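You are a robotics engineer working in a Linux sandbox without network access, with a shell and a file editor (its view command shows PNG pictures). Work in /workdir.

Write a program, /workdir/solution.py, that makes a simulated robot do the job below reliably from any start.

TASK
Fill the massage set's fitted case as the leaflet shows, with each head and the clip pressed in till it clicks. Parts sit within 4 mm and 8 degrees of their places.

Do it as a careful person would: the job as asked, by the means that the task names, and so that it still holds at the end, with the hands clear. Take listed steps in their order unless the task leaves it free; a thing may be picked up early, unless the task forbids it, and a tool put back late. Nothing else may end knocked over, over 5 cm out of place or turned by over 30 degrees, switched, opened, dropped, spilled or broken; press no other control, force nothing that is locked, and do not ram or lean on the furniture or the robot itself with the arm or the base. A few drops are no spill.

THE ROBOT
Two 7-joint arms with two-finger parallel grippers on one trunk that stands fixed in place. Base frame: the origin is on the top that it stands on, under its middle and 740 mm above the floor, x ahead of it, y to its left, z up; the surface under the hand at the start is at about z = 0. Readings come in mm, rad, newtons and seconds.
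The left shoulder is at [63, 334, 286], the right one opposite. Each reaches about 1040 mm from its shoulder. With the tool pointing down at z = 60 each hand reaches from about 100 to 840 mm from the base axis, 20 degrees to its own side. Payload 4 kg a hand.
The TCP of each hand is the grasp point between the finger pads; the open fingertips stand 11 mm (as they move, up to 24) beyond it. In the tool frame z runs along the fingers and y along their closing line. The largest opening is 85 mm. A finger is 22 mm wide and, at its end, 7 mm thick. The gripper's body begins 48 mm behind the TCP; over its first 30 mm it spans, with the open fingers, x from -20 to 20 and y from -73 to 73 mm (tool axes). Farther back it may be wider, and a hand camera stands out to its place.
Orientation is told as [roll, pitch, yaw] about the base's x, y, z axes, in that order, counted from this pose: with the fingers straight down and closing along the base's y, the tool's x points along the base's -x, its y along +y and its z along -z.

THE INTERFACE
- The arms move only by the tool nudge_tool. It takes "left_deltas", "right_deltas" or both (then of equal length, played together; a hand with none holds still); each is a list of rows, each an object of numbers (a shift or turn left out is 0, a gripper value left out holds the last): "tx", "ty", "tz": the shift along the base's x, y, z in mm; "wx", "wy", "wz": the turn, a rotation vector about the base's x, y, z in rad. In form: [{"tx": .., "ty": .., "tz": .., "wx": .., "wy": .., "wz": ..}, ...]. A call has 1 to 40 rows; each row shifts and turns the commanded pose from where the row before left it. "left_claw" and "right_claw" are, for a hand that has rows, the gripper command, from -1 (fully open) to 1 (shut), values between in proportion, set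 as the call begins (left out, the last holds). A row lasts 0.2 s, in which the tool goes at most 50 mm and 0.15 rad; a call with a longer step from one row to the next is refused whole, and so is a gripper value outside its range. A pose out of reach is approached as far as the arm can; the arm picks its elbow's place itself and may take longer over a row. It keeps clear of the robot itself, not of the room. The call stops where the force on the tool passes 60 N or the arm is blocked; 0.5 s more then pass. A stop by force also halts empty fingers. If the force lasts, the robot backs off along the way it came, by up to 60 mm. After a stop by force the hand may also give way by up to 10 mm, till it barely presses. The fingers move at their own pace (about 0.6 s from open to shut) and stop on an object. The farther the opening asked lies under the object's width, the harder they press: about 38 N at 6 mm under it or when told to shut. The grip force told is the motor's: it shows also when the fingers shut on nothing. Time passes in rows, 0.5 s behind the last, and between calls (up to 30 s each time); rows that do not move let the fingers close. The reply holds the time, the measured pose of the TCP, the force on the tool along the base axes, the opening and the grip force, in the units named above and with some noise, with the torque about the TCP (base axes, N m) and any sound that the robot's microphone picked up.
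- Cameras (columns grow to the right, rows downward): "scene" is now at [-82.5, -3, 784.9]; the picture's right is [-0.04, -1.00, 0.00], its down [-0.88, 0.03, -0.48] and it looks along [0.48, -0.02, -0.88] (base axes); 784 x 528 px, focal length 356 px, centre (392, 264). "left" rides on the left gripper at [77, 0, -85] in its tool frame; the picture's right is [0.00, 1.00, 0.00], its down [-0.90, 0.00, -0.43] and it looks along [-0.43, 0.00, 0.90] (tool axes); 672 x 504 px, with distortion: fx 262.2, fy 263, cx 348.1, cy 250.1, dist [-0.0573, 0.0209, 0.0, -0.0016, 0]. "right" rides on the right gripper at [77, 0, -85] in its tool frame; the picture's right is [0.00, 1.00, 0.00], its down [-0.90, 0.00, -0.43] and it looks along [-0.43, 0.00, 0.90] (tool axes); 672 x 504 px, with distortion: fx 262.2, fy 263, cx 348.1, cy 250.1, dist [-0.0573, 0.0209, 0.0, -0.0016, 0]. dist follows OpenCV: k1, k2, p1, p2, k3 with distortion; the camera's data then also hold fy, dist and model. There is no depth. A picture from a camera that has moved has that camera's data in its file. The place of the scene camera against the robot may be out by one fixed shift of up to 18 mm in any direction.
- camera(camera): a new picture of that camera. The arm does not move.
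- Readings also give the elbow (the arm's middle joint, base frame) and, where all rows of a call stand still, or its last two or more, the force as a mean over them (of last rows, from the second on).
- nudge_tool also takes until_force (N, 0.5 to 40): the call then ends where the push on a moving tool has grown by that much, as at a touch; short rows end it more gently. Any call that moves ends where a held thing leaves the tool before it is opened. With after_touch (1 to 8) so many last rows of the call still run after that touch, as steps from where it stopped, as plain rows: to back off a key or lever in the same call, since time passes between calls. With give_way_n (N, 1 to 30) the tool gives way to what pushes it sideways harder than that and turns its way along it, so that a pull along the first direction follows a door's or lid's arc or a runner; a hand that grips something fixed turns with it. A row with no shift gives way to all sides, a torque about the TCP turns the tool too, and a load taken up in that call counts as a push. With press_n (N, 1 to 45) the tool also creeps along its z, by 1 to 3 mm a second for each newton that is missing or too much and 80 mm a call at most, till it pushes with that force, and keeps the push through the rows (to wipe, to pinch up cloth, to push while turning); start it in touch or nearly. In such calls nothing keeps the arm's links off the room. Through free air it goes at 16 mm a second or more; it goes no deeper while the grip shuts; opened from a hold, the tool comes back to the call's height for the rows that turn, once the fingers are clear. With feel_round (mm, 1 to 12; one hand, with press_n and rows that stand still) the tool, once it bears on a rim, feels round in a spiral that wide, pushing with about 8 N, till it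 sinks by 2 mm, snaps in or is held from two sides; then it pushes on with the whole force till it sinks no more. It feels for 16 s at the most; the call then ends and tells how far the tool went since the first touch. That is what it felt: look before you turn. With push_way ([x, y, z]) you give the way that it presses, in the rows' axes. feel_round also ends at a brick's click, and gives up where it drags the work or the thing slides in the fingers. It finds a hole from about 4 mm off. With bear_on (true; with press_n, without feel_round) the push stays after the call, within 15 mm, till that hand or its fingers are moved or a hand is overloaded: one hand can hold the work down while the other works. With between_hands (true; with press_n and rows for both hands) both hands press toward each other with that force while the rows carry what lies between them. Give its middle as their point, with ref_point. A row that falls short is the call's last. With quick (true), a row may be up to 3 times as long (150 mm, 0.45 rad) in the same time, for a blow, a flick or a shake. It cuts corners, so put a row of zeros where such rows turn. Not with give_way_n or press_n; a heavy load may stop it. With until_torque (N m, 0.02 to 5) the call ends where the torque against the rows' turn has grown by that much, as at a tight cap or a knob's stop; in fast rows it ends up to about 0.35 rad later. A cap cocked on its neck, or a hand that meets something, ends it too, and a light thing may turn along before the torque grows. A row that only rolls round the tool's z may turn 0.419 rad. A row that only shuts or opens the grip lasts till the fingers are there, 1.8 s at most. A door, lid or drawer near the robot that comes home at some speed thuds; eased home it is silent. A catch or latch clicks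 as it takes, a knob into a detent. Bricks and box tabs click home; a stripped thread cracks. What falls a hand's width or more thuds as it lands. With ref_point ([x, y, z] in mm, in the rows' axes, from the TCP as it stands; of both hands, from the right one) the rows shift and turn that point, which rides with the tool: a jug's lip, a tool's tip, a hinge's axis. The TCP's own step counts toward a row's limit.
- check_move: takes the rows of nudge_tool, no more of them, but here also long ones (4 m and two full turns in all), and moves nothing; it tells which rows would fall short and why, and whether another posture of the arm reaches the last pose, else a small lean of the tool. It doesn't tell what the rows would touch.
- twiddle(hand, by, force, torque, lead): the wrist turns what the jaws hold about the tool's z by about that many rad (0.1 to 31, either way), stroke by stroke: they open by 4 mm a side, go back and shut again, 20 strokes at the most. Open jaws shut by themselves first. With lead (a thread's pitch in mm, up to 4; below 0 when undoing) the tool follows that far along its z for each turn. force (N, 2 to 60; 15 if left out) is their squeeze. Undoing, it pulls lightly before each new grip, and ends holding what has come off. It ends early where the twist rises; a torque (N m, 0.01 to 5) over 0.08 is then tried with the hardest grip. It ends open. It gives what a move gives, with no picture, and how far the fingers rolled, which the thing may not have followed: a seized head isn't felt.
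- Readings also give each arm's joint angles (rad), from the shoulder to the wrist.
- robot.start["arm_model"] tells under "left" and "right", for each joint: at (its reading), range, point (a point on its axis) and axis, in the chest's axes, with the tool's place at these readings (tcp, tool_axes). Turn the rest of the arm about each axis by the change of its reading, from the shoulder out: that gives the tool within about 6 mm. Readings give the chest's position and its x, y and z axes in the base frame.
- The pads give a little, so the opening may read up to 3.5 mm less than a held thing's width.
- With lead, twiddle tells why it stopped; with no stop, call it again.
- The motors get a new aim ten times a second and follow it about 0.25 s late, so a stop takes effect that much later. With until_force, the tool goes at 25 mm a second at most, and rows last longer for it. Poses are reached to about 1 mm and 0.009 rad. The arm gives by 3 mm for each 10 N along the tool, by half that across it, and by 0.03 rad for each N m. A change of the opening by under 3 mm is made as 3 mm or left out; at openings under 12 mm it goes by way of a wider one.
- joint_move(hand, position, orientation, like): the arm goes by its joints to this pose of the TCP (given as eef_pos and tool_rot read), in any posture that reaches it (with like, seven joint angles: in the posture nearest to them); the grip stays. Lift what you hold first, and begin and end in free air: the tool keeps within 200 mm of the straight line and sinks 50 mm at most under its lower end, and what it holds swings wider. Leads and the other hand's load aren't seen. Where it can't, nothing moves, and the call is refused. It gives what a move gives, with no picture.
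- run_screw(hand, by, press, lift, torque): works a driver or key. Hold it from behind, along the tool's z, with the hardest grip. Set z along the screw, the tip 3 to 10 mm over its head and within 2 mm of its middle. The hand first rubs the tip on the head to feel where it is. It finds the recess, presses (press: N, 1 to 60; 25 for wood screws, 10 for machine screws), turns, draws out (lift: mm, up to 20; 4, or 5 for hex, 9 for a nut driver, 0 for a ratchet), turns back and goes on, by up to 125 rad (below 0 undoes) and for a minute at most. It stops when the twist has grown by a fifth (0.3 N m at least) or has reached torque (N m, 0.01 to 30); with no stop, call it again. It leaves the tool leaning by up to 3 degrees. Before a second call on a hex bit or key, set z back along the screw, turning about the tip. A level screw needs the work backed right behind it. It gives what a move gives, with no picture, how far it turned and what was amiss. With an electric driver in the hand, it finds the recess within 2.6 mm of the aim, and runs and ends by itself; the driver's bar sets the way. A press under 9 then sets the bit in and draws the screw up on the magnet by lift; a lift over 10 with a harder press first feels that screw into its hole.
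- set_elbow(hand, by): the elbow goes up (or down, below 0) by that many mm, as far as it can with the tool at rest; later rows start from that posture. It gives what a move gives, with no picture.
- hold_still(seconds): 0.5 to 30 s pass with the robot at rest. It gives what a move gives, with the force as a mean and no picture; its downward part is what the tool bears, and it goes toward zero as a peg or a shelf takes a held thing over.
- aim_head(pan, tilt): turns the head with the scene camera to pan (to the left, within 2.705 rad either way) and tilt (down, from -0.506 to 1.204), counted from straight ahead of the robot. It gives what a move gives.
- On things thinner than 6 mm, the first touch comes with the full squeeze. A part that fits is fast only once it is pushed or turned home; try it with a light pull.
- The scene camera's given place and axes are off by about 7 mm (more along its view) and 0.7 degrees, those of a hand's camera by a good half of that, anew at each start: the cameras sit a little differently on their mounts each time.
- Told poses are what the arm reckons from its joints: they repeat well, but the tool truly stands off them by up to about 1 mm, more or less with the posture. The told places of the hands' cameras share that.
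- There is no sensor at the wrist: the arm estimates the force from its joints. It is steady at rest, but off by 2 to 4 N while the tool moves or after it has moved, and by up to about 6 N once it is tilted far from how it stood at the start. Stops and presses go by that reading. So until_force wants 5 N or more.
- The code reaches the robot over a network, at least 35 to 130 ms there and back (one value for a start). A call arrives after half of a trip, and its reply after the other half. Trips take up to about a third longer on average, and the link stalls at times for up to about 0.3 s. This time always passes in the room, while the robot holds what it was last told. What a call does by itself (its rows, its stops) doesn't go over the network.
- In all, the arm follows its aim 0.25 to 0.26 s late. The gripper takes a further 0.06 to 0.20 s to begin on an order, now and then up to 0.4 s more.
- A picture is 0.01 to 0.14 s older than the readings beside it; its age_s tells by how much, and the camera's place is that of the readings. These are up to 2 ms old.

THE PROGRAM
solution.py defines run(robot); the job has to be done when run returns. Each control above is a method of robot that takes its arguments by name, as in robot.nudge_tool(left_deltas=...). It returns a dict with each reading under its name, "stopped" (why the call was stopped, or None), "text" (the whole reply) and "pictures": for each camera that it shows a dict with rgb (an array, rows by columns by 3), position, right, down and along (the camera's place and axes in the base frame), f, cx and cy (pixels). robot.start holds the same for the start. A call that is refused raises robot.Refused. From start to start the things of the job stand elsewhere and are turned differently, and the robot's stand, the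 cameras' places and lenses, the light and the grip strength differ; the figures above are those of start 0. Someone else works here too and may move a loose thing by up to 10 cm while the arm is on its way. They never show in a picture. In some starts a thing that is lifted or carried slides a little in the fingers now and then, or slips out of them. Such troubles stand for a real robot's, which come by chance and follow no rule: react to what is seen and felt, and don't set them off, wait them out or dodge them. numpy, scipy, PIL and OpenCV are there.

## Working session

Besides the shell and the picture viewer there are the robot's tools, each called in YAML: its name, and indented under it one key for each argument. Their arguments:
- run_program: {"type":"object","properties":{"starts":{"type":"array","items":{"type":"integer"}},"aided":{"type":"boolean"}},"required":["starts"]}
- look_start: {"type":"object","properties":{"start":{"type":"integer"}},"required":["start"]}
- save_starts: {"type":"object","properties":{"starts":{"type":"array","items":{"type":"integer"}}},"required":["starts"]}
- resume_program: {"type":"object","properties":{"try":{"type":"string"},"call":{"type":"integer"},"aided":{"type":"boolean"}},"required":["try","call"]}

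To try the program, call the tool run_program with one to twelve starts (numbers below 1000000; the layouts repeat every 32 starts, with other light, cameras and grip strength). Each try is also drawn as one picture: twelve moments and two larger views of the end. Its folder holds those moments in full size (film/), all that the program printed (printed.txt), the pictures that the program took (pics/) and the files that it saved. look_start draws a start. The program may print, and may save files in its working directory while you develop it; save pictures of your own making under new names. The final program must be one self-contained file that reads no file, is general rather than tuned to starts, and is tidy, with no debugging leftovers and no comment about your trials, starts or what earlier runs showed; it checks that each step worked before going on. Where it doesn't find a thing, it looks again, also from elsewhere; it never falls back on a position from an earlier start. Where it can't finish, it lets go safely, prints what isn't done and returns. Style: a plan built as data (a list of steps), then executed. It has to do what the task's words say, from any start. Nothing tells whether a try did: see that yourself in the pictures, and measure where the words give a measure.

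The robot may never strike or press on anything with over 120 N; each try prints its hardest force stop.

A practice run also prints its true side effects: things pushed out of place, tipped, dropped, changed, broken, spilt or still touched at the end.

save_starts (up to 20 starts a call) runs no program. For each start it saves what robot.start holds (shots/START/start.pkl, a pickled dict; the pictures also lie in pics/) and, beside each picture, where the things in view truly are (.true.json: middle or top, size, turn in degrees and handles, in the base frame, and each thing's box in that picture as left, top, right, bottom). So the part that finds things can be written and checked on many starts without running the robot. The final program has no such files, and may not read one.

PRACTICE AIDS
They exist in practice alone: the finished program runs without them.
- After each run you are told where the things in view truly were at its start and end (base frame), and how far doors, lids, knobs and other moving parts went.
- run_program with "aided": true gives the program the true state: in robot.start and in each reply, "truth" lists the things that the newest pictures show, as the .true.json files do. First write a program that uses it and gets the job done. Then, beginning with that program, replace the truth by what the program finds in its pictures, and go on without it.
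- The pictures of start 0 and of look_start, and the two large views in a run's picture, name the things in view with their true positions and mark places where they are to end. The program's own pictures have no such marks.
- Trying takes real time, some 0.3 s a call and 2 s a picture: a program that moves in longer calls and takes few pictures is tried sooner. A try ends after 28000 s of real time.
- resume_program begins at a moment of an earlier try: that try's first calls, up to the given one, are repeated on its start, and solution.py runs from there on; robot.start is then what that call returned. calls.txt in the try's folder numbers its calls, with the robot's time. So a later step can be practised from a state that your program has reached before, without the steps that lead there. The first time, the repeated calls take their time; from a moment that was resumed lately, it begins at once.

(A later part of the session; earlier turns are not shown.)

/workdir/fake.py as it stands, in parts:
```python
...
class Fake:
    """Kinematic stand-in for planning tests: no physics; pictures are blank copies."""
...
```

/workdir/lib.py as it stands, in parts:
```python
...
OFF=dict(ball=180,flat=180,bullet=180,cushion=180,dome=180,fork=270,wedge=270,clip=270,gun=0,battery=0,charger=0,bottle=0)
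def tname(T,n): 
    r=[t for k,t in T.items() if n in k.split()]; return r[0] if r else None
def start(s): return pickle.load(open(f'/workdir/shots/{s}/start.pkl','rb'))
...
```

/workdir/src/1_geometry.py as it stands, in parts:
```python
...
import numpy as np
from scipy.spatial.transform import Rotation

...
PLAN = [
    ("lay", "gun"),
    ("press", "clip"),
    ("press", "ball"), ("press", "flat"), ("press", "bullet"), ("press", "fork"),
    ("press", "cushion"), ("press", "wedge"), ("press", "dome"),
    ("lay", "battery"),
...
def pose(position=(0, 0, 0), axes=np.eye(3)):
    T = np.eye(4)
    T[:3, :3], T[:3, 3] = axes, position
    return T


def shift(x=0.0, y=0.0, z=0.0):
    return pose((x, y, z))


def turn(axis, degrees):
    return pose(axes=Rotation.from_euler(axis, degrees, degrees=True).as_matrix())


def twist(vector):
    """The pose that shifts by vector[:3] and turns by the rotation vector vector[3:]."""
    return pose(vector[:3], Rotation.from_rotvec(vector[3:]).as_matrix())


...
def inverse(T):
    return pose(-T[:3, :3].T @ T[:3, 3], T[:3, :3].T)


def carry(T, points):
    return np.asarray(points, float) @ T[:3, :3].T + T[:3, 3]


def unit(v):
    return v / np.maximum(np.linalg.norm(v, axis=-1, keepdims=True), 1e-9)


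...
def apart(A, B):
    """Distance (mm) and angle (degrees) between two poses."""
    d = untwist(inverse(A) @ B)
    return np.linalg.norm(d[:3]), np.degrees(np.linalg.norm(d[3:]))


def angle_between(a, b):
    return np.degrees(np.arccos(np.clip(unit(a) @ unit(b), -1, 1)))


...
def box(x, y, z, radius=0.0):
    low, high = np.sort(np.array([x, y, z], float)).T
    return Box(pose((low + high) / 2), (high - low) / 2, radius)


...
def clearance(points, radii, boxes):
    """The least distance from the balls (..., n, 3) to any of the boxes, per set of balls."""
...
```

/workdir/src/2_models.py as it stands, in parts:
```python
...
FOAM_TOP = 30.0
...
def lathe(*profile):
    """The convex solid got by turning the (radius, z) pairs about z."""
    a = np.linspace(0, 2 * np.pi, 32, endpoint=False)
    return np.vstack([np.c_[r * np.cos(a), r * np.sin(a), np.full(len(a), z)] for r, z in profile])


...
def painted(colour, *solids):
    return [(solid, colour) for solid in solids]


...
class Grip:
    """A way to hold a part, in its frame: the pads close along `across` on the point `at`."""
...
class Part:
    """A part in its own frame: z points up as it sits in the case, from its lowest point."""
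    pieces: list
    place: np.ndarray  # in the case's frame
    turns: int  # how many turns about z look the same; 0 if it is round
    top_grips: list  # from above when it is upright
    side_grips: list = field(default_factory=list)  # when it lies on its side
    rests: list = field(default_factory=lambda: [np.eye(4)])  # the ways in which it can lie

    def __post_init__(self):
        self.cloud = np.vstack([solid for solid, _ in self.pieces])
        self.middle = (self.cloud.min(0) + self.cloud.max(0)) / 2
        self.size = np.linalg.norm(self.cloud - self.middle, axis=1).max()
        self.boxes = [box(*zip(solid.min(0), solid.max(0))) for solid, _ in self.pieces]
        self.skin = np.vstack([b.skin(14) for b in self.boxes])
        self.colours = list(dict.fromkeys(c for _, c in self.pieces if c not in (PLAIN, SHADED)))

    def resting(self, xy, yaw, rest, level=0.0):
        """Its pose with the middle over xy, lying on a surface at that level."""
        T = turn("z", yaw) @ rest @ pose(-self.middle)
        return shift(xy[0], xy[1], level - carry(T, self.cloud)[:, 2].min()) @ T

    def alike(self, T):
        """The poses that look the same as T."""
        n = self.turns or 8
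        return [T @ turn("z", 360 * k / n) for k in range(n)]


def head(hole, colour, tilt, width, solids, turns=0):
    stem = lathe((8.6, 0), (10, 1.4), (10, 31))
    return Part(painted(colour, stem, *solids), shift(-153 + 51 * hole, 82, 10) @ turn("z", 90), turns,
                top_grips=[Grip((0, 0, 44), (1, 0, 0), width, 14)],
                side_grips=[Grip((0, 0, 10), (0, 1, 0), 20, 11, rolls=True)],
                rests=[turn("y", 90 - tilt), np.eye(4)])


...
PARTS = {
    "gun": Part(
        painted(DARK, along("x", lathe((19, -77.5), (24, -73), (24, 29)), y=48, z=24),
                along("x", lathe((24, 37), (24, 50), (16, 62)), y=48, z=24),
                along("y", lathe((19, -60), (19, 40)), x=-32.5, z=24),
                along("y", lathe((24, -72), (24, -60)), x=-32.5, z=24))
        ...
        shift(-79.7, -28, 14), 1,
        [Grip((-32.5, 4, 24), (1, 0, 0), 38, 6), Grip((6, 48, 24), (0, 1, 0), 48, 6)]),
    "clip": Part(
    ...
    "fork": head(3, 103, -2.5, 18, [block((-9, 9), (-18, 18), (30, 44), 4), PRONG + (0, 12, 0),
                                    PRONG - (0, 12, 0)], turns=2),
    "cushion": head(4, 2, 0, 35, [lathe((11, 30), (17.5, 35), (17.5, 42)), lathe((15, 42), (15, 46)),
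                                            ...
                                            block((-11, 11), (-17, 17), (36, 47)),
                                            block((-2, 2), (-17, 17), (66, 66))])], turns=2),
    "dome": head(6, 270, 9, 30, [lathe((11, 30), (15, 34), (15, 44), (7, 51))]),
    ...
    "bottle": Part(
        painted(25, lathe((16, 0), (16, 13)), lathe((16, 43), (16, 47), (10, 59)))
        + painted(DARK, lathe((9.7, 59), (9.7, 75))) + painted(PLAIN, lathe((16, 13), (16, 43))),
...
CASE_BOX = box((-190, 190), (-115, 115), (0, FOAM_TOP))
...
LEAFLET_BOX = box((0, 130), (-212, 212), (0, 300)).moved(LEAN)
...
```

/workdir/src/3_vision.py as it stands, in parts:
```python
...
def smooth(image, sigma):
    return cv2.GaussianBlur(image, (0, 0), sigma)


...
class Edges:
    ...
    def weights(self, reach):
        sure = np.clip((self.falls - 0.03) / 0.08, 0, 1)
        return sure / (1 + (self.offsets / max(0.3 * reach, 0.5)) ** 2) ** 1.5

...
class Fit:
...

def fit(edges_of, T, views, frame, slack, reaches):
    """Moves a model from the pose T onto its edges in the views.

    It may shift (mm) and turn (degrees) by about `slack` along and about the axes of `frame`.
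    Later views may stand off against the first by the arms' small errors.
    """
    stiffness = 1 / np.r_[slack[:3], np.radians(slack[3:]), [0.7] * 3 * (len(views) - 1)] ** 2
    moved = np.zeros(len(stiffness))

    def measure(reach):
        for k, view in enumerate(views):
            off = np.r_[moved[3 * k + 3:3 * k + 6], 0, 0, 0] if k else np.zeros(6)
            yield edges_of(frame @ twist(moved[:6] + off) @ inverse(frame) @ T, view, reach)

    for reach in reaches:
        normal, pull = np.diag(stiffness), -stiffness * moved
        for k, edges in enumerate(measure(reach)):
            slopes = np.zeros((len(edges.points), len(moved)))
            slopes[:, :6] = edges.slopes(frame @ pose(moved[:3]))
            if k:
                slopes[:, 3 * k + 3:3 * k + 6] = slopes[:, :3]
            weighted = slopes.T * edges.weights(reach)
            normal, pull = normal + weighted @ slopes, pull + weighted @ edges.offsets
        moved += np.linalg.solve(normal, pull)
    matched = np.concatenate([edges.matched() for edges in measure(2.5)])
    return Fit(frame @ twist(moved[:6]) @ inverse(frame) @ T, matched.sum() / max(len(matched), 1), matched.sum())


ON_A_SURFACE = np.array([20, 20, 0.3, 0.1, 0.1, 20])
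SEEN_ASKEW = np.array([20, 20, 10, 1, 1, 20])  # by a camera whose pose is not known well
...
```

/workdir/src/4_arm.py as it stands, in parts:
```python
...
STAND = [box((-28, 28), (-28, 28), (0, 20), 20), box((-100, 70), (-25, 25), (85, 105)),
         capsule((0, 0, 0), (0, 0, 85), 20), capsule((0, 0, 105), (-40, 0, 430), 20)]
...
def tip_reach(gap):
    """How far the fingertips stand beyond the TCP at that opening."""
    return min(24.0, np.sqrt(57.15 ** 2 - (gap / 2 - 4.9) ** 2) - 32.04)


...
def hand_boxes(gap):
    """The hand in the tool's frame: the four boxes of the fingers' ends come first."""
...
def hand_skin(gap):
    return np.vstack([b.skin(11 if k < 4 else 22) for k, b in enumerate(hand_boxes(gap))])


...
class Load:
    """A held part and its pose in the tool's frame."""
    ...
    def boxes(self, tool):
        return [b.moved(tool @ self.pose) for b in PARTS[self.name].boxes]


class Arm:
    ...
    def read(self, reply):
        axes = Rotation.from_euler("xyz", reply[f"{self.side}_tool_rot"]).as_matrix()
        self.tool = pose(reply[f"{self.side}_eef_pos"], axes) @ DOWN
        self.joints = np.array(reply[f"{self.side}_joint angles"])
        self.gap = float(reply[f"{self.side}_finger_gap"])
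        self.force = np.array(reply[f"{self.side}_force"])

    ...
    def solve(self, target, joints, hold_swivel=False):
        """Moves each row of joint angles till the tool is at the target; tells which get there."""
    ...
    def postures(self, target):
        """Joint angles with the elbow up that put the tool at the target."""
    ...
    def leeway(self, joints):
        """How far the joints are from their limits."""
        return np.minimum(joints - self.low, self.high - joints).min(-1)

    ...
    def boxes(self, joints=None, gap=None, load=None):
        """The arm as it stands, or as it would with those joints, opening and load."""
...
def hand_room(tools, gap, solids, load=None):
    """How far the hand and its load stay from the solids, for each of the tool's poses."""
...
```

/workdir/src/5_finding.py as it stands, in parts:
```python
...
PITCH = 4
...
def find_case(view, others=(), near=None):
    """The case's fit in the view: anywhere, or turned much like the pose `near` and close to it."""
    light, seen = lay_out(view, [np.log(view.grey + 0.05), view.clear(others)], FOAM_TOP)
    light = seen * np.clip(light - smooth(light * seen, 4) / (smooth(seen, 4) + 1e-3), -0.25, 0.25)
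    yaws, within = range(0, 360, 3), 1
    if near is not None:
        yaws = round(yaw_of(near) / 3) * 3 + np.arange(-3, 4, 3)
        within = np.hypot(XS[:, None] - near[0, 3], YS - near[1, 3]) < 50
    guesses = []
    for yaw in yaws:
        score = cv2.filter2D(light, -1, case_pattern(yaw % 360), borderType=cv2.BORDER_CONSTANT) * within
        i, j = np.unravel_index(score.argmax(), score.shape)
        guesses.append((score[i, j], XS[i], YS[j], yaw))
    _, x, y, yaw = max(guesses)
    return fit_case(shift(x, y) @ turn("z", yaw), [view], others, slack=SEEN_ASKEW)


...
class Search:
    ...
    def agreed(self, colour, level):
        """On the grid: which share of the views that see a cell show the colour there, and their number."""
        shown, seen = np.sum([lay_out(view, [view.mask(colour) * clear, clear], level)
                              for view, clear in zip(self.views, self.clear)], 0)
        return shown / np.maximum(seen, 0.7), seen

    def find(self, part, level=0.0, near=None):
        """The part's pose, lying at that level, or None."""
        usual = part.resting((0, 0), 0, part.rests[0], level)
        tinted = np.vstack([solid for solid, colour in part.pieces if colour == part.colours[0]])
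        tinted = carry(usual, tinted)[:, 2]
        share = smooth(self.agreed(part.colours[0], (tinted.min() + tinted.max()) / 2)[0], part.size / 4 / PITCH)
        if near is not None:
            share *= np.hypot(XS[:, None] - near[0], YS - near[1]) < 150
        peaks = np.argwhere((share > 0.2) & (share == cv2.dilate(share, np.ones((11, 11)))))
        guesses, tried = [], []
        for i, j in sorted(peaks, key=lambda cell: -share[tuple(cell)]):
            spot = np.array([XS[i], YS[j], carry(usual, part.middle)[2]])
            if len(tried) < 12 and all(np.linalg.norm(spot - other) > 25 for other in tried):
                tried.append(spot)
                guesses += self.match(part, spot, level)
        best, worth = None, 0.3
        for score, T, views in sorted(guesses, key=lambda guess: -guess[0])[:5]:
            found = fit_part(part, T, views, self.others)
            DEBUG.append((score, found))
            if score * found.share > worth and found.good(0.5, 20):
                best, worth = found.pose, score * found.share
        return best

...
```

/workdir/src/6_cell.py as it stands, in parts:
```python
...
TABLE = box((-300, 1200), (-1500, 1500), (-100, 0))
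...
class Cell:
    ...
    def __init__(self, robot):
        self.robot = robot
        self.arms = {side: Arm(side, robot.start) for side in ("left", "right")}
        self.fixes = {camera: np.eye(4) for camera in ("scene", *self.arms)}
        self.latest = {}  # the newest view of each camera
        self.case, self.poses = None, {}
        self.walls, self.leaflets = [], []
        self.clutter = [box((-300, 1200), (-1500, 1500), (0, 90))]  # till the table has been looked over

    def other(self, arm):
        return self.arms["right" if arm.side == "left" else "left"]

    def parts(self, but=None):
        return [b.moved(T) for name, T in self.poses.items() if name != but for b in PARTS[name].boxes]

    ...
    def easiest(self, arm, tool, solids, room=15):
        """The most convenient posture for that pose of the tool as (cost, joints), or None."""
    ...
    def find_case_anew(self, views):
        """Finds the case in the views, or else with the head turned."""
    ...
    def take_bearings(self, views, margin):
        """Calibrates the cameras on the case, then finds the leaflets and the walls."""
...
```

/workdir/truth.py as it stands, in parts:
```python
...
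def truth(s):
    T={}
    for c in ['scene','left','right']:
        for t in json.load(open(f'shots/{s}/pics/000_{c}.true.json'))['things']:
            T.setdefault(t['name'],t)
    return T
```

```bash
cd /workdir && python - <<'E'
s=open('src/3_vision.py').read()
a=s.index('def fit(edges_of'); b=s.index('ON_A_SURFACE =')
s=s[:a]+'''def fit(edges_of, T, views, frame, slack, reaches, range_doubt=0.0):
    """Moves a model from the pose T onto its edges in the views.

    It may shift (mm) and turn (degrees) by about `slack` along and about the axes of `frame`.
    Later views may stand off against the first by the arms' small errors, and the model's
    apparent size tells its distance from a camera to no better than `range_doubt` mm.
    """
    doubts = [np.diag(np.r_[slack[:3], np.radians(slack[3:])] ** 2)]
    for k, view in enumerate(views):
        ray = unit(carry(inverse(frame), view.eye[:3, 3]))
        doubts.append((0.9 if k else 0.02) ** 2 * np.eye(3) + range_doubt ** 2 * np.outer(ray, ray))
    stiffness = np.linalg.inv(block_diag(*doubts))
    moved = np.zeros(len(stiffness))

    def measure(reach):
        for view, off in zip(views, moved[6:].reshape(-1, 3)):
            yield edges_of(frame @ pose(off) @ twist(moved[:6]) @ inverse(frame) @ T, view, reach)

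    for reach in reaches:
        normal, pull = stiffness, -stiffness @ moved
        for k, edges in enumerate(measure(reach)):
            slopes = np.zeros((len(edges.points), len(moved)))
            slopes[:, :6] = edges.slopes(frame @ pose(moved[:3]))
            slopes[:, 3 * k + 6:3 * k + 9] = slopes[:, :3]
            weighted = slopes.T * edges.weights(reach)
            normal, pull = normal + weighted @ slopes, pull + weighted @ edges.offsets
        moved += np.linalg.solve(normal, pull)
    matched = np.concatenate([edges.matched() for edges in measure(2.5)])
    return Fit(frame @ twist(moved[:6]) @ inverse(frame) @ T, matched.sum() / max(len(matched), 1), matched.sum())


'''+s[b:]
s=s.replace("T, views, frame, slack, reaches)\n\n\n","T, views, frame, slack, reaches, range_doubt=2.5)\n\n\n")
open('src/3_vision.py','w').write(s)
s=open('src/1_geometry.py').read()
s=s.replace("from scipy.spatial","from scipy.linalg import block_diag\nfrom scipy.spatial")
open('src/1_geometry.py','w').write(s)
s=open('src/5_finding.py').read()
a=s.index("        tinted = np.vstack"); b=s.index("        if near is not None:\n            share")
s=s[:a]+'''        solid, colour = part.pieces[0]
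        share = self.agreed(colour, carry(usual, solid)[:, 2].mean())[0]
        share = smooth(share, part.size / 4 / PITCH) - 0.7 * smooth(share, part.size * 0.8 / PITCH)
'''+s[b:]
s=s.replace("(share > 0.2) & (share ==","(share > 0.12) & (share ==")
open('src/5_finding.py','w').write(s)
s=open('src/2_models.py').read()
s=s.replace("painted(25, lathe((16, 0), (16, 13)), lathe((16, 43), (16, 47), (10, 59)))","painted(25, lathe((16, 43), (16, 47), (10, 59)), lathe((16, 0), (16, 13)))")
s=s.replace("[Grip((-32.5, 4, 24), (1, 0, 0), 38, 6), Grip((6, 48, 24), (0, 1, 0), 48, 6)]","[Grip((-32.5, 4, 24), (1, 0, 0), 38, 6, rolls=True), Grip((6, 48, 24), (0, 1, 0), 48, 6, rolls=True)]")
s=s.replace("    pieces: list\n","    pieces: list  # convex solids with their colours, the most telling one first\n")
open('src/2_models.py','w').write(s)
E
cat > src/7_ways.py <<'E'
# ---------------------------------------------------------------------------- ways to take and to put

UP = np.array([0.0, 0, 1])


@dataclass
class Stroke:
    """A straight move of an arm from a free pose to one where it takes or leaves a load."""
    arm: Arm
    load: Load
    start: np.ndarray
    end: np.ndarray
    postures: np.ndarray  # at the start and at the end
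    opening: float
    cost: float


def lowest(tool, gap):
    return carry(tool, hand_skin(round(gap)))[:, 2].min()


def hold(grip, T, way, flip=1, pitch=0, roll=0):
    """The tool's pose for a grip on a part at T, with the fingers pointing about that way."""
    across = flip * T[:3, :3] @ grip.across
    way = unit(way - (way @ across) * across)
    frame = pose(carry(T, grip.at), np.column_stack([np.cross(across, way), across, way]))
    return frame @ turn("x", roll) @ turn("y", pitch) @ shift(z=grip.depth - tip_reach(grip.width))


def holds(name, T, level):
    """The ways to hold a part that lies at T, as (awkwardness, tool, load), the plainest first."""
    part, found = PARTS[name], []
    upright = T[2, 2] > 0.9
    for P, grip in product(part.alike(T) if upright else [T], part.top_grips if upright else part.side_grips):
        flips = (1,) if upright and part.turns != 1 else (1, -1)
        for flip, pitch, roll in product(flips, range(-45, 46, 15), range(-30, 31, 15) if grip.rolls else [0]):
            tool = hold(grip, P, -UP, flip, pitch, roll)
            back = max(level + 2 - min(lowest(tool, grip.width), lowest(tool, grip.width + 14)), 0) / -tool[2, 2]
            if abs(P[2, :3] @ grip.across) < 0.4 and back < grip.depth - 1.5:
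                tool = tool @ shift(z=-back)
                found.append((abs(pitch) / 10 + abs(roll) / 6, tool, Load(name, inverse(tool) @ P, grip.width)))
    return sorted(found, key=lambda option: option[0])


def second_holds(load):
    """The holds from above that the other hand can take on a held part, as (cost, its tool, its load).

    The other tool's pose is given in the frame of the first one.
    """
    part, found = PARTS[load.name], []
    giver = hand_boxes(round(load.width + 10))
    for P, grip in product(part.alike(load.pose), part.top_grips):
        tool = hold(grip, P, -P[:3, 2])
        room = hand_room([tool @ shift(z=-back) for back in (0, 20, 40)], grip.width + 14, giver).min()
        if room > 2 and 50 < angle_between(tool[:3, 2], UP) < 150:
            crossed = abs(tool[1, 1]) + abs(tool[1, 1] * tool[1, 0])
            found.append((max(8 - room, 0) / 2 + crossed, tool, Load(load.name, inverse(tool) @ P, grip.width)))
    return sorted(found, key=lambda option: option[0])


class Planner(Cell):
    """Works out how a part gets from where it lies into its place."""

    def stroke(self, arm, end, load, backs, solids, spares=(20, 13, 8)):
        """A clear stroke to the pose `end`, from the first of the offsets `backs` that allows one."""
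        for back, spare in product(backs, spares):
            tools = [pose(share * back) @ end for share in (0, 0.12, 0.25, 0.5, 0.75, 1)]
            room = hand_room(tools, load.width + spare, solids).min()
            if room < (5 if spare > spares[-1] else 2):
                continue
            found = self.easiest(arm, end, solids + [TABLE], 8)
            if found is None:
                return None
            joints, there = arm.solve(tools[-1], found[1][None])
            if there[0] and arm.leeway(joints[0]) > 0.06 and arm.room(joints, solids)[0] > 8:
                cost = found[0] + max(12 - room, 0) / 4 + (spares[0] - spare) / 10
                cost += 4 * max(0.3 - arm.leeway(joints[0]), 0) + (back is not backs[0])
                return Stroke(arm, load, tools[-1], end, np.array([joints[0], found[1]]), load.width + spare, cost)
        return None

    def beside(self, name, level):
        """The solids that a hand has to keep clear of over a surface at that level."""
        return [*STAND, *self.walls, *self.leaflets, *self.clutter, *self.parts(but=name),
                *[CASE_BOX.moved(self.case)] * (level < FOAM_TOP / 2)]

    def way_down(self, arm, load, T, level):
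        """The stroke that takes or leaves the load at pose T, on a surface at that level; or None."""
        end = T @ inverse(load.pose)
        if lowest(end, load.width) < level + 1 or end[2, 2] > -0.55:
            return None
        up = unit(UP - end[2, 1] * end[:3, 1])
        return self.stroke(arm, end, load, [100 * up, -100 * end[:3, 2], 60 * up], self.beside(load.name, level))

    def way_in(self, arm, load):
        """The stroke that puts the load in its place; or None."""
        part = PARTS[load.name]
        strokes = []
        for T in part.alike(self.case @ part.place):
            end = T @ inverse(load.pose)
            if lowest(end, load.width) > FOAM_TOP + 0.5 and end[2, 2] < -0.8:
                strokes.append(self.stroke(arm, end, load, [95 * UP], self.beside(load.name, FOAM_TOP), (12, 8)))
        return min(filter(None, strokes), key=lambda stroke: stroke.cost, default=None)

    def onward(self, arm, load):
        """The cost of getting a held part into its place without laying it down; inf if it can't be done."""
        stroke = self.way_in(arm, load)
        if stroke:
            return stroke.cost
        for cost, _, second in second_holds(load)[:1]:
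            stroke = self.way_in(self.other(arm), second)
            if stroke:
                return cost + stroke.cost
        return np.inf

    def way_to_take(self, name, T, most=np.inf):
        """The best stroke for taking the part from T, of a cost below `most`; or None.

        One that needs the part laid down again on the way counts as costly.
        """
        level = FOAM_TOP * (carry(T, PARTS[name].cloud)[:, 2].min() > FOAM_TOP / 2)
        own = [b.moved(T) for b in PARTS[name].boxes]
        best = None
        for awkwardness, tool, load in holds(name, T, level):
            if awkwardness >= most:
                break
            if hand_room([tool], load.width + 20, own)[0] < 1:
                continue
            for arm in self.arms.values():
                stroke = self.way_down(arm, load, tool @ load.pose, level)
                if stroke and awkwardness + stroke.cost < most and not self.has_failed(stroke):
                    stroke.cost += awkwardness + min(self.onward(arm, load), DETOUR)
                    if stroke.cost < most:
                        best, most = stroke, stroke.cost
        return best

    def has_failed(self, stroke):
        return any(side == stroke.arm.side and np.less(apart(end, stroke.end), (12, 10)).all()
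                   for side, end in self.failed)

    def way_across(self, giver, load):
        """The strokes of both arms for passing the load to the other hand in the air; or None."""
        taker, solids = self.other(giver), self.solids(but=load.name)
        best, most = None, np.inf
        for cost, tool, second in second_holds(load)[:4]:
            if not self.way_in(taker, second):
                continue
            middle = carry(load.pose, PARTS[load.name].middle)
            down, over = unit(UP + tool[:3, 2]), unit(UP - tool[:3, 2]) * taker.sign
            meeting = pose(middle, np.column_stack([np.cross(over, -down), over, -down]))
            for x, y, z, yaw in product((370, 310, 430), (0, 90, -90), (160, 220), (0, 25, -25)):
                detour = cost + abs(x - 370) / 100 + abs(y) / 150 + (z - 160) / 50 + abs(yaw) / 40
                end = shift(x, y, z) @ turn("z", yaw) @ inverse(meeting)
                if detour + 0.5 >= most or hand_room([end], load.width + 22, solids, load)[0] < 25:
                    continue
                giving = self.stroke(giver, end, load, [-55 * end[:3, 2]], solids, (22,))
                taking = giving and self.stroke(taker, end @ tool, second, [-60 * (end @ tool)[:3, 2]], solids, (14,))
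                if (taking and detour + giving.cost + taking.cost < most and not self.has_failed(taking)
                        and taker.room(taking.postures, giver.boxes(giving.postures[1], load.width)).min() > 15):
                    best, most = (giving, taking), detour + giving.cost + taking.cost
        return best

    def way_to_set_down(self, arm, load, useful=True):
        """The stroke that lays the load on a free spot; if `useful`, one from which it gets on directly."""
        part, solids = PARTS[load.name], self.beside(load.name, 0)
        spots = np.array(list(product(range(120, 620, 25), range(-560, 600, 25), [20])), float)
        room = clearance(spots[:, None], part.size - 10, solids)
        costs = np.hypot(spots[:, 0] - 300, spots[:, 1]) / 150 + (40 - room) / 8 + 100 * (room < 15)
        for _ in range(25):
            spot = spots[costs.argmin()]
            if costs.min() > 100:
                break
            costs[np.linalg.norm(spots - spot, axis=1) < 60] = np.inf
            options = []
            for rest, yaw in product(part.rests, range(0, 360, 30)):
                T = part.resting(spot, yaw, rest)
                stroke = self.way_down(arm, load, T, 0)
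                if stroke and clearance(carry(T, part.skin), 0, solids) > 15 and not self.has_failed(stroke):
                    options.append((stroke, T))
            for stroke, T in sorted(options, key=lambda option: option[0].cost)[:5]:
                if not useful or self.way_to_take(load.name, T, most=DETOUR):
                    return stroke
        return None


E
sed -i 's/^UP = np.array(\[0.0, 0, 1\])/UP = np.array([0.0, 0, 1])\nDETOUR = 12  # the cost of laying a part down on its way/' src/7_ways.py
sed -i 's/^        self.walls, self.leaflets = \[\], \[\]/&\n        self.failed = []  # strokes that went wrong, as (side, end)/' src/6_cell.py
cat > t_plan.py <<'E'
from fake import *
def world(s,cls=None):
    R=Fake(start(s)); c=(cls or Planner)(R); V=[c.view(k,p) for k,p in R.start['pictures'].items()]; c.case=c.find_case_anew([v for v in V if v.camera=='scene'])[0]; c.take_bearings(V,0); T=truth(s)
    t=T['fitted case']; c.case=shift(*t['centre'][:2])@turn('z',t['yaw']); t=T['leaflet']; c.leaflets[0]=LEAFLET_BOX.moved(shift(*t['centre'][:2])@turn('z',t['yaw']+90)@shift(-96))
    ly=c.walls[1].frame[1,3]-c.walls[1].half[1]; bx=c.walls[0].frame[0,3]-c.walls[0].half[0]
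    c.clutter=[box((bx-400,bx-345),(ly-1245,ly-1100),(0,90)),box((bx-505,bx-445),(ly-1400,ly-1095),(0,32))]
    for n,p in PARTS.items():
        t=tname(T,n)
        if t: c.poses[n]=p.resting(t['centre'],t['yaw']+OFF[n],p.rests[0])
    return R,c
def lean(T): return round(angle_between(T[:3,2],-UP))
if __name__=='__main__':
  for s in map(int,sys.argv[1:]):
    R,c=world(s); out=[]; t0=time.time()
    for _,n in PLAN:
        if n not in c.poses: out.append(n+' -'); c.poses[n]=c.case@PARTS[n].place; continue
        o=n+' '
        for k in range(2):
            st=c.way_to_take(n,c.poses[n])
            if not st: o+='NOTAKE'+str(c.poses[n][:2,3].round()); break
            o+=f'{st.arm.side[0]}{lean(st.end)}({st.cost:.0f})'; arm,load=st.arm,st.load
            w=c.way_in(arm,load)
            if w: break
            m=c.way_across(arm,load)
            if m: o+='x'; break
            r=c.way_to_set_down(arm,load)
            if not r: o+='NORELAY'; break
            c.poses[n]=r.end@load.pose; o+='>'+str(c.poses[n][:2,3].round())
        c.poses[n]=c.case@PARTS[n].place; out.append(o)
    print(s,round(time.time()-t0),'s',' | '.join(out),flush=True)
E
(python t_plan.py 0 1 2 3 4 5 6 7 8 9 10 > tmp/o1.txt 2>&1 &  python t_plan.py 11 12 13 14 15 16 17 18 19 20 21 > tmp/o2.txt 2>&1; wait); cat tmp/o1.txt tmp/o2.txt
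```

```text
Traceback (most recent call last):
  File "/workdir/t_plan.py", line 19, in <module>
    st=c.way_to_take(n,c.poses[n])
  File "solution", line 1350, in way_to_take
  File "solution", line 1313, in way_down
  File "solution", line 1305, in beside
TypeError: can't multiply sequence by non-int of type 'numpy.bool'
Traceback (most recent call last):
  File "/workdir/t_plan.py", line 19, in <module>
    st=c.way_to_take(n,c.poses[n])
  File "solution", line 1350, in way_to_take
  File "solution", line 1313, in way_down
  File "solution", line 1305, in beside
TypeError: can't multiply sequence by non-int of type 'numpy.bool'
```

```bash
cd /workdir && sed -i 's/\*\[CASE_BOX.moved(self.case)\] \* (level < FOAM_TOP \/ 2)\]/*([] if level else [CASE_BOX.moved(self.case)])]/' src/7_ways.py; export OMP_NUM_THREADS=1 OPENBLAS_NUM_THREADS=1; (python t_plan.py 0 1 2 3 4 5 6 7 8 9 10 > tmp/o1.txt 2>&1 &  python t_plan.py 11 12 13 14 15 16 17 18 19 20 21 > tmp/o2.txt 2>&1; wait); cat tmp/o1.txt tmp/o2.txt
```

```text
0 8 s gun l0(1) | clip r0(3)x | ball r15(3)x | flat l30(7)x | bullet l0(5)x | fork r30(6)x | cushion r15(4)x | wedge l15(5)x | dome l0(2)x | battery l0(1) | charger r0(1) | bottle r0(1)
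1 7 s gun l0(1) | clip r0(4)x | ball r0(2)x | flat l0(4)x | bullet l0(3)x | fork r0(2)x | cushion r0(3)x | wedge l0(2)x | dome l0(3)x | battery l0(1) | charger l15(4) | bottle r0(1)
2 16 s gun l15(14)>[220. 540.]l0(4) | clip r0(5)x | ball r0(2)x | flat l0(5)x | bullet r15(5)x | fork r0(1)x | cushion l0(2)x | wedge l0(3)x | dome r0(3)x | battery l0(1) | charger l0(1) | bottle l15(3)
3 5 s gun l0(3) | clip l0(3)x | ball r0(2)x | flat r0(5)x | bullet l0(3)x | fork r0(1)x | cushion r0(1)x | wedge r0(2)x | dome NOTAKE[ 300. -278.] | battery l0(1) | charger l30(5) | bottle l0(1)
4 8 s gun l0(3) | clip r0(4)x | ball r15(3)x | flat r0(5)x | bullet r0(3)x | fork r0(2)x | cushion r0(1)x | wedge l0(2)x | dome r0(2)x | battery l0(1) | charger r0(1) | bottle r0(1)
5 7 s gun r0(2) | clip l0(4)x | ball r0(2)x | flat l0(5)x | bullet l15(4)x | fork l0(2)x | cushion r0(2)x | wedge l0(2)x | dome l0(2)x | battery l0(1) | charger r0(1) | bottle r0(1)
6 9 s gun l0(3) | clip r0(5)x | ball r15(5)x | flat r0(4)x | bullet r15(4)x | fork l0(1)x | cushion r0(1)x | wedge r0(2)x | dome l0(2)x | battery l0(2) | charger r0(1) | bottle l0(1)
7 10 s gun r0(1) | clip r0(3)x | ball l15(6)x | flat r0(5)x | bullet l0(4)x | fork r0(1)x | cushion r21(6)x | wedge r0(3)x | dome r15(16)>[182.  37.]l0(2)x | battery l0(1) | charger r15(3) | bottle r0(1)
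8 9 s gun l30(16)>[ 520. -310.]r0(1) | clip r0(14)>[308. -83.]l0(4)x | ball r30(5)x | flat r0(5)x | bullet r0(3)x | fork NOTAKE[625.  51.] | cushion l0(2)x | wedge r15(2)x | dome r0(2)x | battery l0(2) | charger r0(1) | bottle l0(1)
9 7 s gun l0(1) | clip l0(4)x | ball r15(2)x | flat r0(4)x | bullet l0(3)x | fork r0(1)x | cushion r15(5)x | wedge l30(5)x | dome r0(2)x | battery l0(0) | charger r0(1) | bottle l0(1)
10 6 s gun l15(15)>[320. 440.]l0(2) | clip r0(3)x | ball l0(2)x | flat l15(10)x | bullet r0(3)x | fork l0(1)x | cushion r0(2)x | wedge l15(2)x | dome r0(2)x | battery l0(1) | charger r0(1) | bottle l0(1)
11 7 s gun l0(3) | clip l0(3)x | ball l15(4)x | flat l0(5)x | bullet r0(3)x | fork l0(2)x | cushion r0(2)x | wedge l15(4)x | dome l0(2)x | battery l0(0) | charger r0(1) | bottle l0(1)
12 6 s gun l0(3) | clip r0(4)x | ball l0(2)x | flat r0(5)x | bullet r0(3)x | fork l0(3)x | cushion l15(3)x | wedge l15(2)x | dome l0(4)x | battery l0(1) | charger r0(1) | bottle l0(0)
13 7 s gun l0(2) | clip r0(4)x | ball r15(5)x | flat l0(5)x | bullet l0(4)x | fork l0(1)x | cushion r0(2)x | wedge l0(2)x | dome l0(2)x | battery l0(1) | charger l0(1) | bottle l0(1)
14 9 s gun l0(3) | clip l0(13)>[420.  -8.]r0(4)x | ball l0(2)x | flat l0(6)x | bullet l0(3)x | fork l0(1)x | cushion r0(3)x | wedge l0(2)x | dome l0(2)x | battery l0(13)>[295. -10.]r0(1) | charger r0(2) | bottle r0(1)
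15 9 s gun l0(1) | clip r0(4)x | ball r15(3)x | flat l30(19)>[198. -23.]r0(5)x | bullet l15(5)x | fork r0(2)x | cushion r0(2)x | wedge l0(2)x | dome l0(2)x | battery l0(0) | charger l0(1) | bottle l0(1)
16 7 s gun l0(2) | clip r0(4)x | ball r15(5)x | flat l0(5)x | bullet l0(4)x | fork l0(1)x | cushion l0(2)x | wedge r0(2)x | dome r15(5)x | battery l0(1) | charger l0(1) | bottle r0(1)
17 13 s gun l15(14)>[295. 465.]l0(1) | clip l0(4)x | ball l0(2)x | flat NOTAKE[ 578. -219.] | bullet r0(4)x | fork r0(1)x | cushion r0(2)x | wedge l0(2)x | dome r0(2)x | battery l0(12)>[295. -85.]r0(1) | charger r0(1) | bottle l15(3)
18 7 s gun l0(4) | clip r15(9)x | ball r0(4)x | flat r0(5)x | bullet l0(4)x | fork l0(2)x | cushion l0(2)x | wedge r0(2)x | dome l15(8)x | battery l0(1) | charger r0(1) | bottle r0(1)
19 7 s gun l0(3) | clip l0(3)x | ball r30(5)x | flat r0(4)x | bullet r0(4)x | fork r0(1)x | cushion r0(2)x | wedge l0(2)x | dome r0(2)x | battery l0(1) | charger l0(1) | bottle l0(1)
20 7 s gun r0(1) | clip l0(3)x | ball r30(4)x | flat r0(8)x | bullet r0(3)x | fork r0(3)x | cushion l15(5)x | wedge r0(2)x | dome l0(3)x | battery l0(0) | charger l15(2) | bottle r0(1)
21 5 s gun l0(2) | clip l0(3)x | ball r30(4)x | flat NOTAKE[ 532. -177.] | bullet l0(3)x | fork r0(1)x | cushion r0(2)x | wedge l15(4)x | dome l0(2)x | battery l0(1) | charger l0(1) | bottle l0(1)
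```

```bash
cd /workdir && python - <<'E'
s=open('src/2_models.py').read()
s=s.replace('''def head(hole, colour, tilt, width, solids, turns=0):
    stem''','''def head(hole, colour, tilt, width, solids, breadth=None):
    """A head that is round, or else `width` thick and `breadth` wide; it lies tilted by `tilt`."""
    stem''')
s=s.replace('''shift(-153 + 51 * hole, 82, 10) @ turn("z", 90), turns,
''','''shift(-153 + 51 * hole, 82, 10) @ turn("z", 90),
                turns=2 if breadth else 0,
''')
s=s.replace('''                side_grips=[Grip((0, 0, 10), (0, 1, 0), 20, 11, rolls=True)],''','''                side_grips=[Grip((0, 0, 10), (0, 1, 0), 20, 11, rolls=True),
                            Grip((0, 0, 43), (0, 1, 0), breadth or width, 9, rolls=not breadth)],''')
s=s.replace("PRONG - (0, 12, 0)], turns=2)","PRONG - (0, 12, 0)], breadth=36)").replace("(66, 66))])], turns=2)","(66, 66))])], breadth=34)")
open('src/2_models.py','w').write(s)
E
cat > t_dbg.py <<'E'
from t_plan import *
for n in ['flat','dome','ball','cushion','clip','fork','wedge','bullet']:
    p=PARTS[n]; T=p.resting((400,0),0,p.rests[0])
    for a,tool,load in holds(n,T,0):
        if a<=1.5 and load.width<=20: print(n,a,tool[2,3].round(1),'own',hand_room([tool],load.width+20,[b.moved(T) for b in p.boxes])[0].round(1),'sec',[(round(float(c),1),round(float(hand_room([t@shift(z=-b) for b in (0,20,40)],l.width+14,hand_boxes(round(load.width+10))).min()),1)) for c,t,l in second_holds(load)[:2]]) if n in('flat','ball','clip') or a==0 else 0
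E
python t_dbg.py | head -40; python t_plan.py 3 8 17 21
```

```text
flat 0.0 26.0 own 5.5 sec [(1.0, 8.9), (1.0, 8.9)]
flat 0.0 26.0 own 5.5 sec [(1.0, 8.9)]
flat 1.5 28.0 own 8.9 sec [(0.2, 7.6), (0.2, 7.6)]
flat 1.5 28.0 own 2.0 sec [(2.6, 4.8), (2.6, 4.8)]
flat 1.5 28.0 own 2.0 sec []
flat 1.5 28.0 own 8.9 sec [(0.2, 7.6), (0.2, 7.6)]
dome 0.0 26.0 own 8.3 sec [(1.0, 8.5), (1.0, 8.5)]
dome 0.0 26.0 own 8.3 sec [(1.0, 8.5), (3.6, 3.2)]
ball 0.0 26.0 own 3.4 sec [(1.0, 9.4), (1.0, 9.4)]
ball 0.0 26.0 own 3.4 sec [(1.0, 9.4)]
ball 1.5 28.0 own 6.9 sec [(0.1, 7.8), (0.1, 7.8)]
ball 1.5 28.0 own 1.0 sec [(2.2, 5.6), (2.2, 5.6)]
ball 1.5 28.0 own 1.0 sec []
ball 1.5 28.0 own 6.9 sec [(0.1, 7.8), (0.1, 7.8)]
cushion 0.0 30.5 own 9.3 sec [(0.8, 6.4), (0.8, 6.4)]
cushion 0.0 30.5 own 9.3 sec [(0.8, 6.4), (0.8, 6.4)]
clip 0.0 27.0 own 10.0 sec [(0.0, 14.1), (0.0, 14.1)]
clip 0.0 27.0 own 10.0 sec [(0.0, 14.1), (0.0, 14.1)]
clip 0.0 27.0 own 10.0 sec [(0.0, 14.1), (0.0, 14.1)]
clip 0.0 27.0 own 10.0 sec [(0.0, 14.1), (0.0, 14.1)]
clip 1.5 28.0 own 10.0 sec [(0.0, 24.0), (0.0, 24.0)]
clip 1.5 28.0 own 10.0 sec [(1.0, 5.9), (1.0, 5.9)]
clip 1.5 28.0 own 10.0 sec [(2.0, 4.0), (2.0, 4.0)]
clip 1.5 28.0 own 10.0 sec [(0.0, 24.0), (0.0, 24.0)]
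clip 1.5 28.0 own 10.0 sec [(0.0, 24.0), (0.0, 24.0)]
clip 1.5 28.0 own 10.0 sec [(1.0, 5.9), (1.0, 5.9)]
clip 1.5 28.0 own 10.0 sec [(2.0, 4.0), (2.0, 4.0)]
clip 1.5 28.0 own 10.0 sec [(0.0, 24.0), (0.0, 24.0)]
fork 0.0 26.0 own 8.9 sec [(0.2, 7.7), (0.2, 7.7)]
fork 0.0 26.0 own 8.9 sec [(0.2, 7.7), (0.2, 7.7)]
wedge 0.0 26.0 own 9.5 sec [(1.0, 5.9), (1.0, 5.9)]
wedge 0.0 26.0 own 9.5 sec [(1.0, 5.9), (1.0, 5.9)]
bullet 0.0 26.0 own 10.0 sec [(1.0, 9.7), (1.0, 9.7)]
bullet 0.0 26.0 own 10.0 sec [(1.0, 9.7), (1.0, 9.7)]
3 7 s gun l0(3) | clip l0(3)x | ball r0(2)x | flat r15(5)x | bullet l0(3)x | fork r0(1)x | cushion r0(1)x | wedge r0(2)x | dome l45(8) | battery l0(1) | charger l30(5) | bottle l0(1)
8 11 s gun l30(16)>[ 520. -310.]r0(1) | clip r0(14)>[308. -83.]l0(4)x | ball r30(5)x | flat r0(5)x | bullet r0(3)x | fork NOTAKE[625.  51.] | cushion l0(2)x | wedge r15(2)x | dome r0(2)x | battery l0(2) | charger r0(1) | bottle l0(1)
17 13 s gun l15(14)>[295. 465.]l0(1) | clip l0(4)x | ball l0(2)x | flat l47(12) | bullet r0(4)x | fork r0(1)x | cushion r0(1)x | wedge l0(2)x | dome r0(2)x | battery l0(12)>[295. -85.]r0(1) | charger r0(1) | bottle l15(3)
21 10 s gun l0(2) | clip l0(3)x | ball r30(4)x | flat r30(18)>[217.  52.]r0(6)x | bullet l0(3)x | fork r0(1)x | cushion r0(1)x | wedge l0(2)x | dome l0(2)x | battery l0(1) | charger l0(1) | bottle l0(1)
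```

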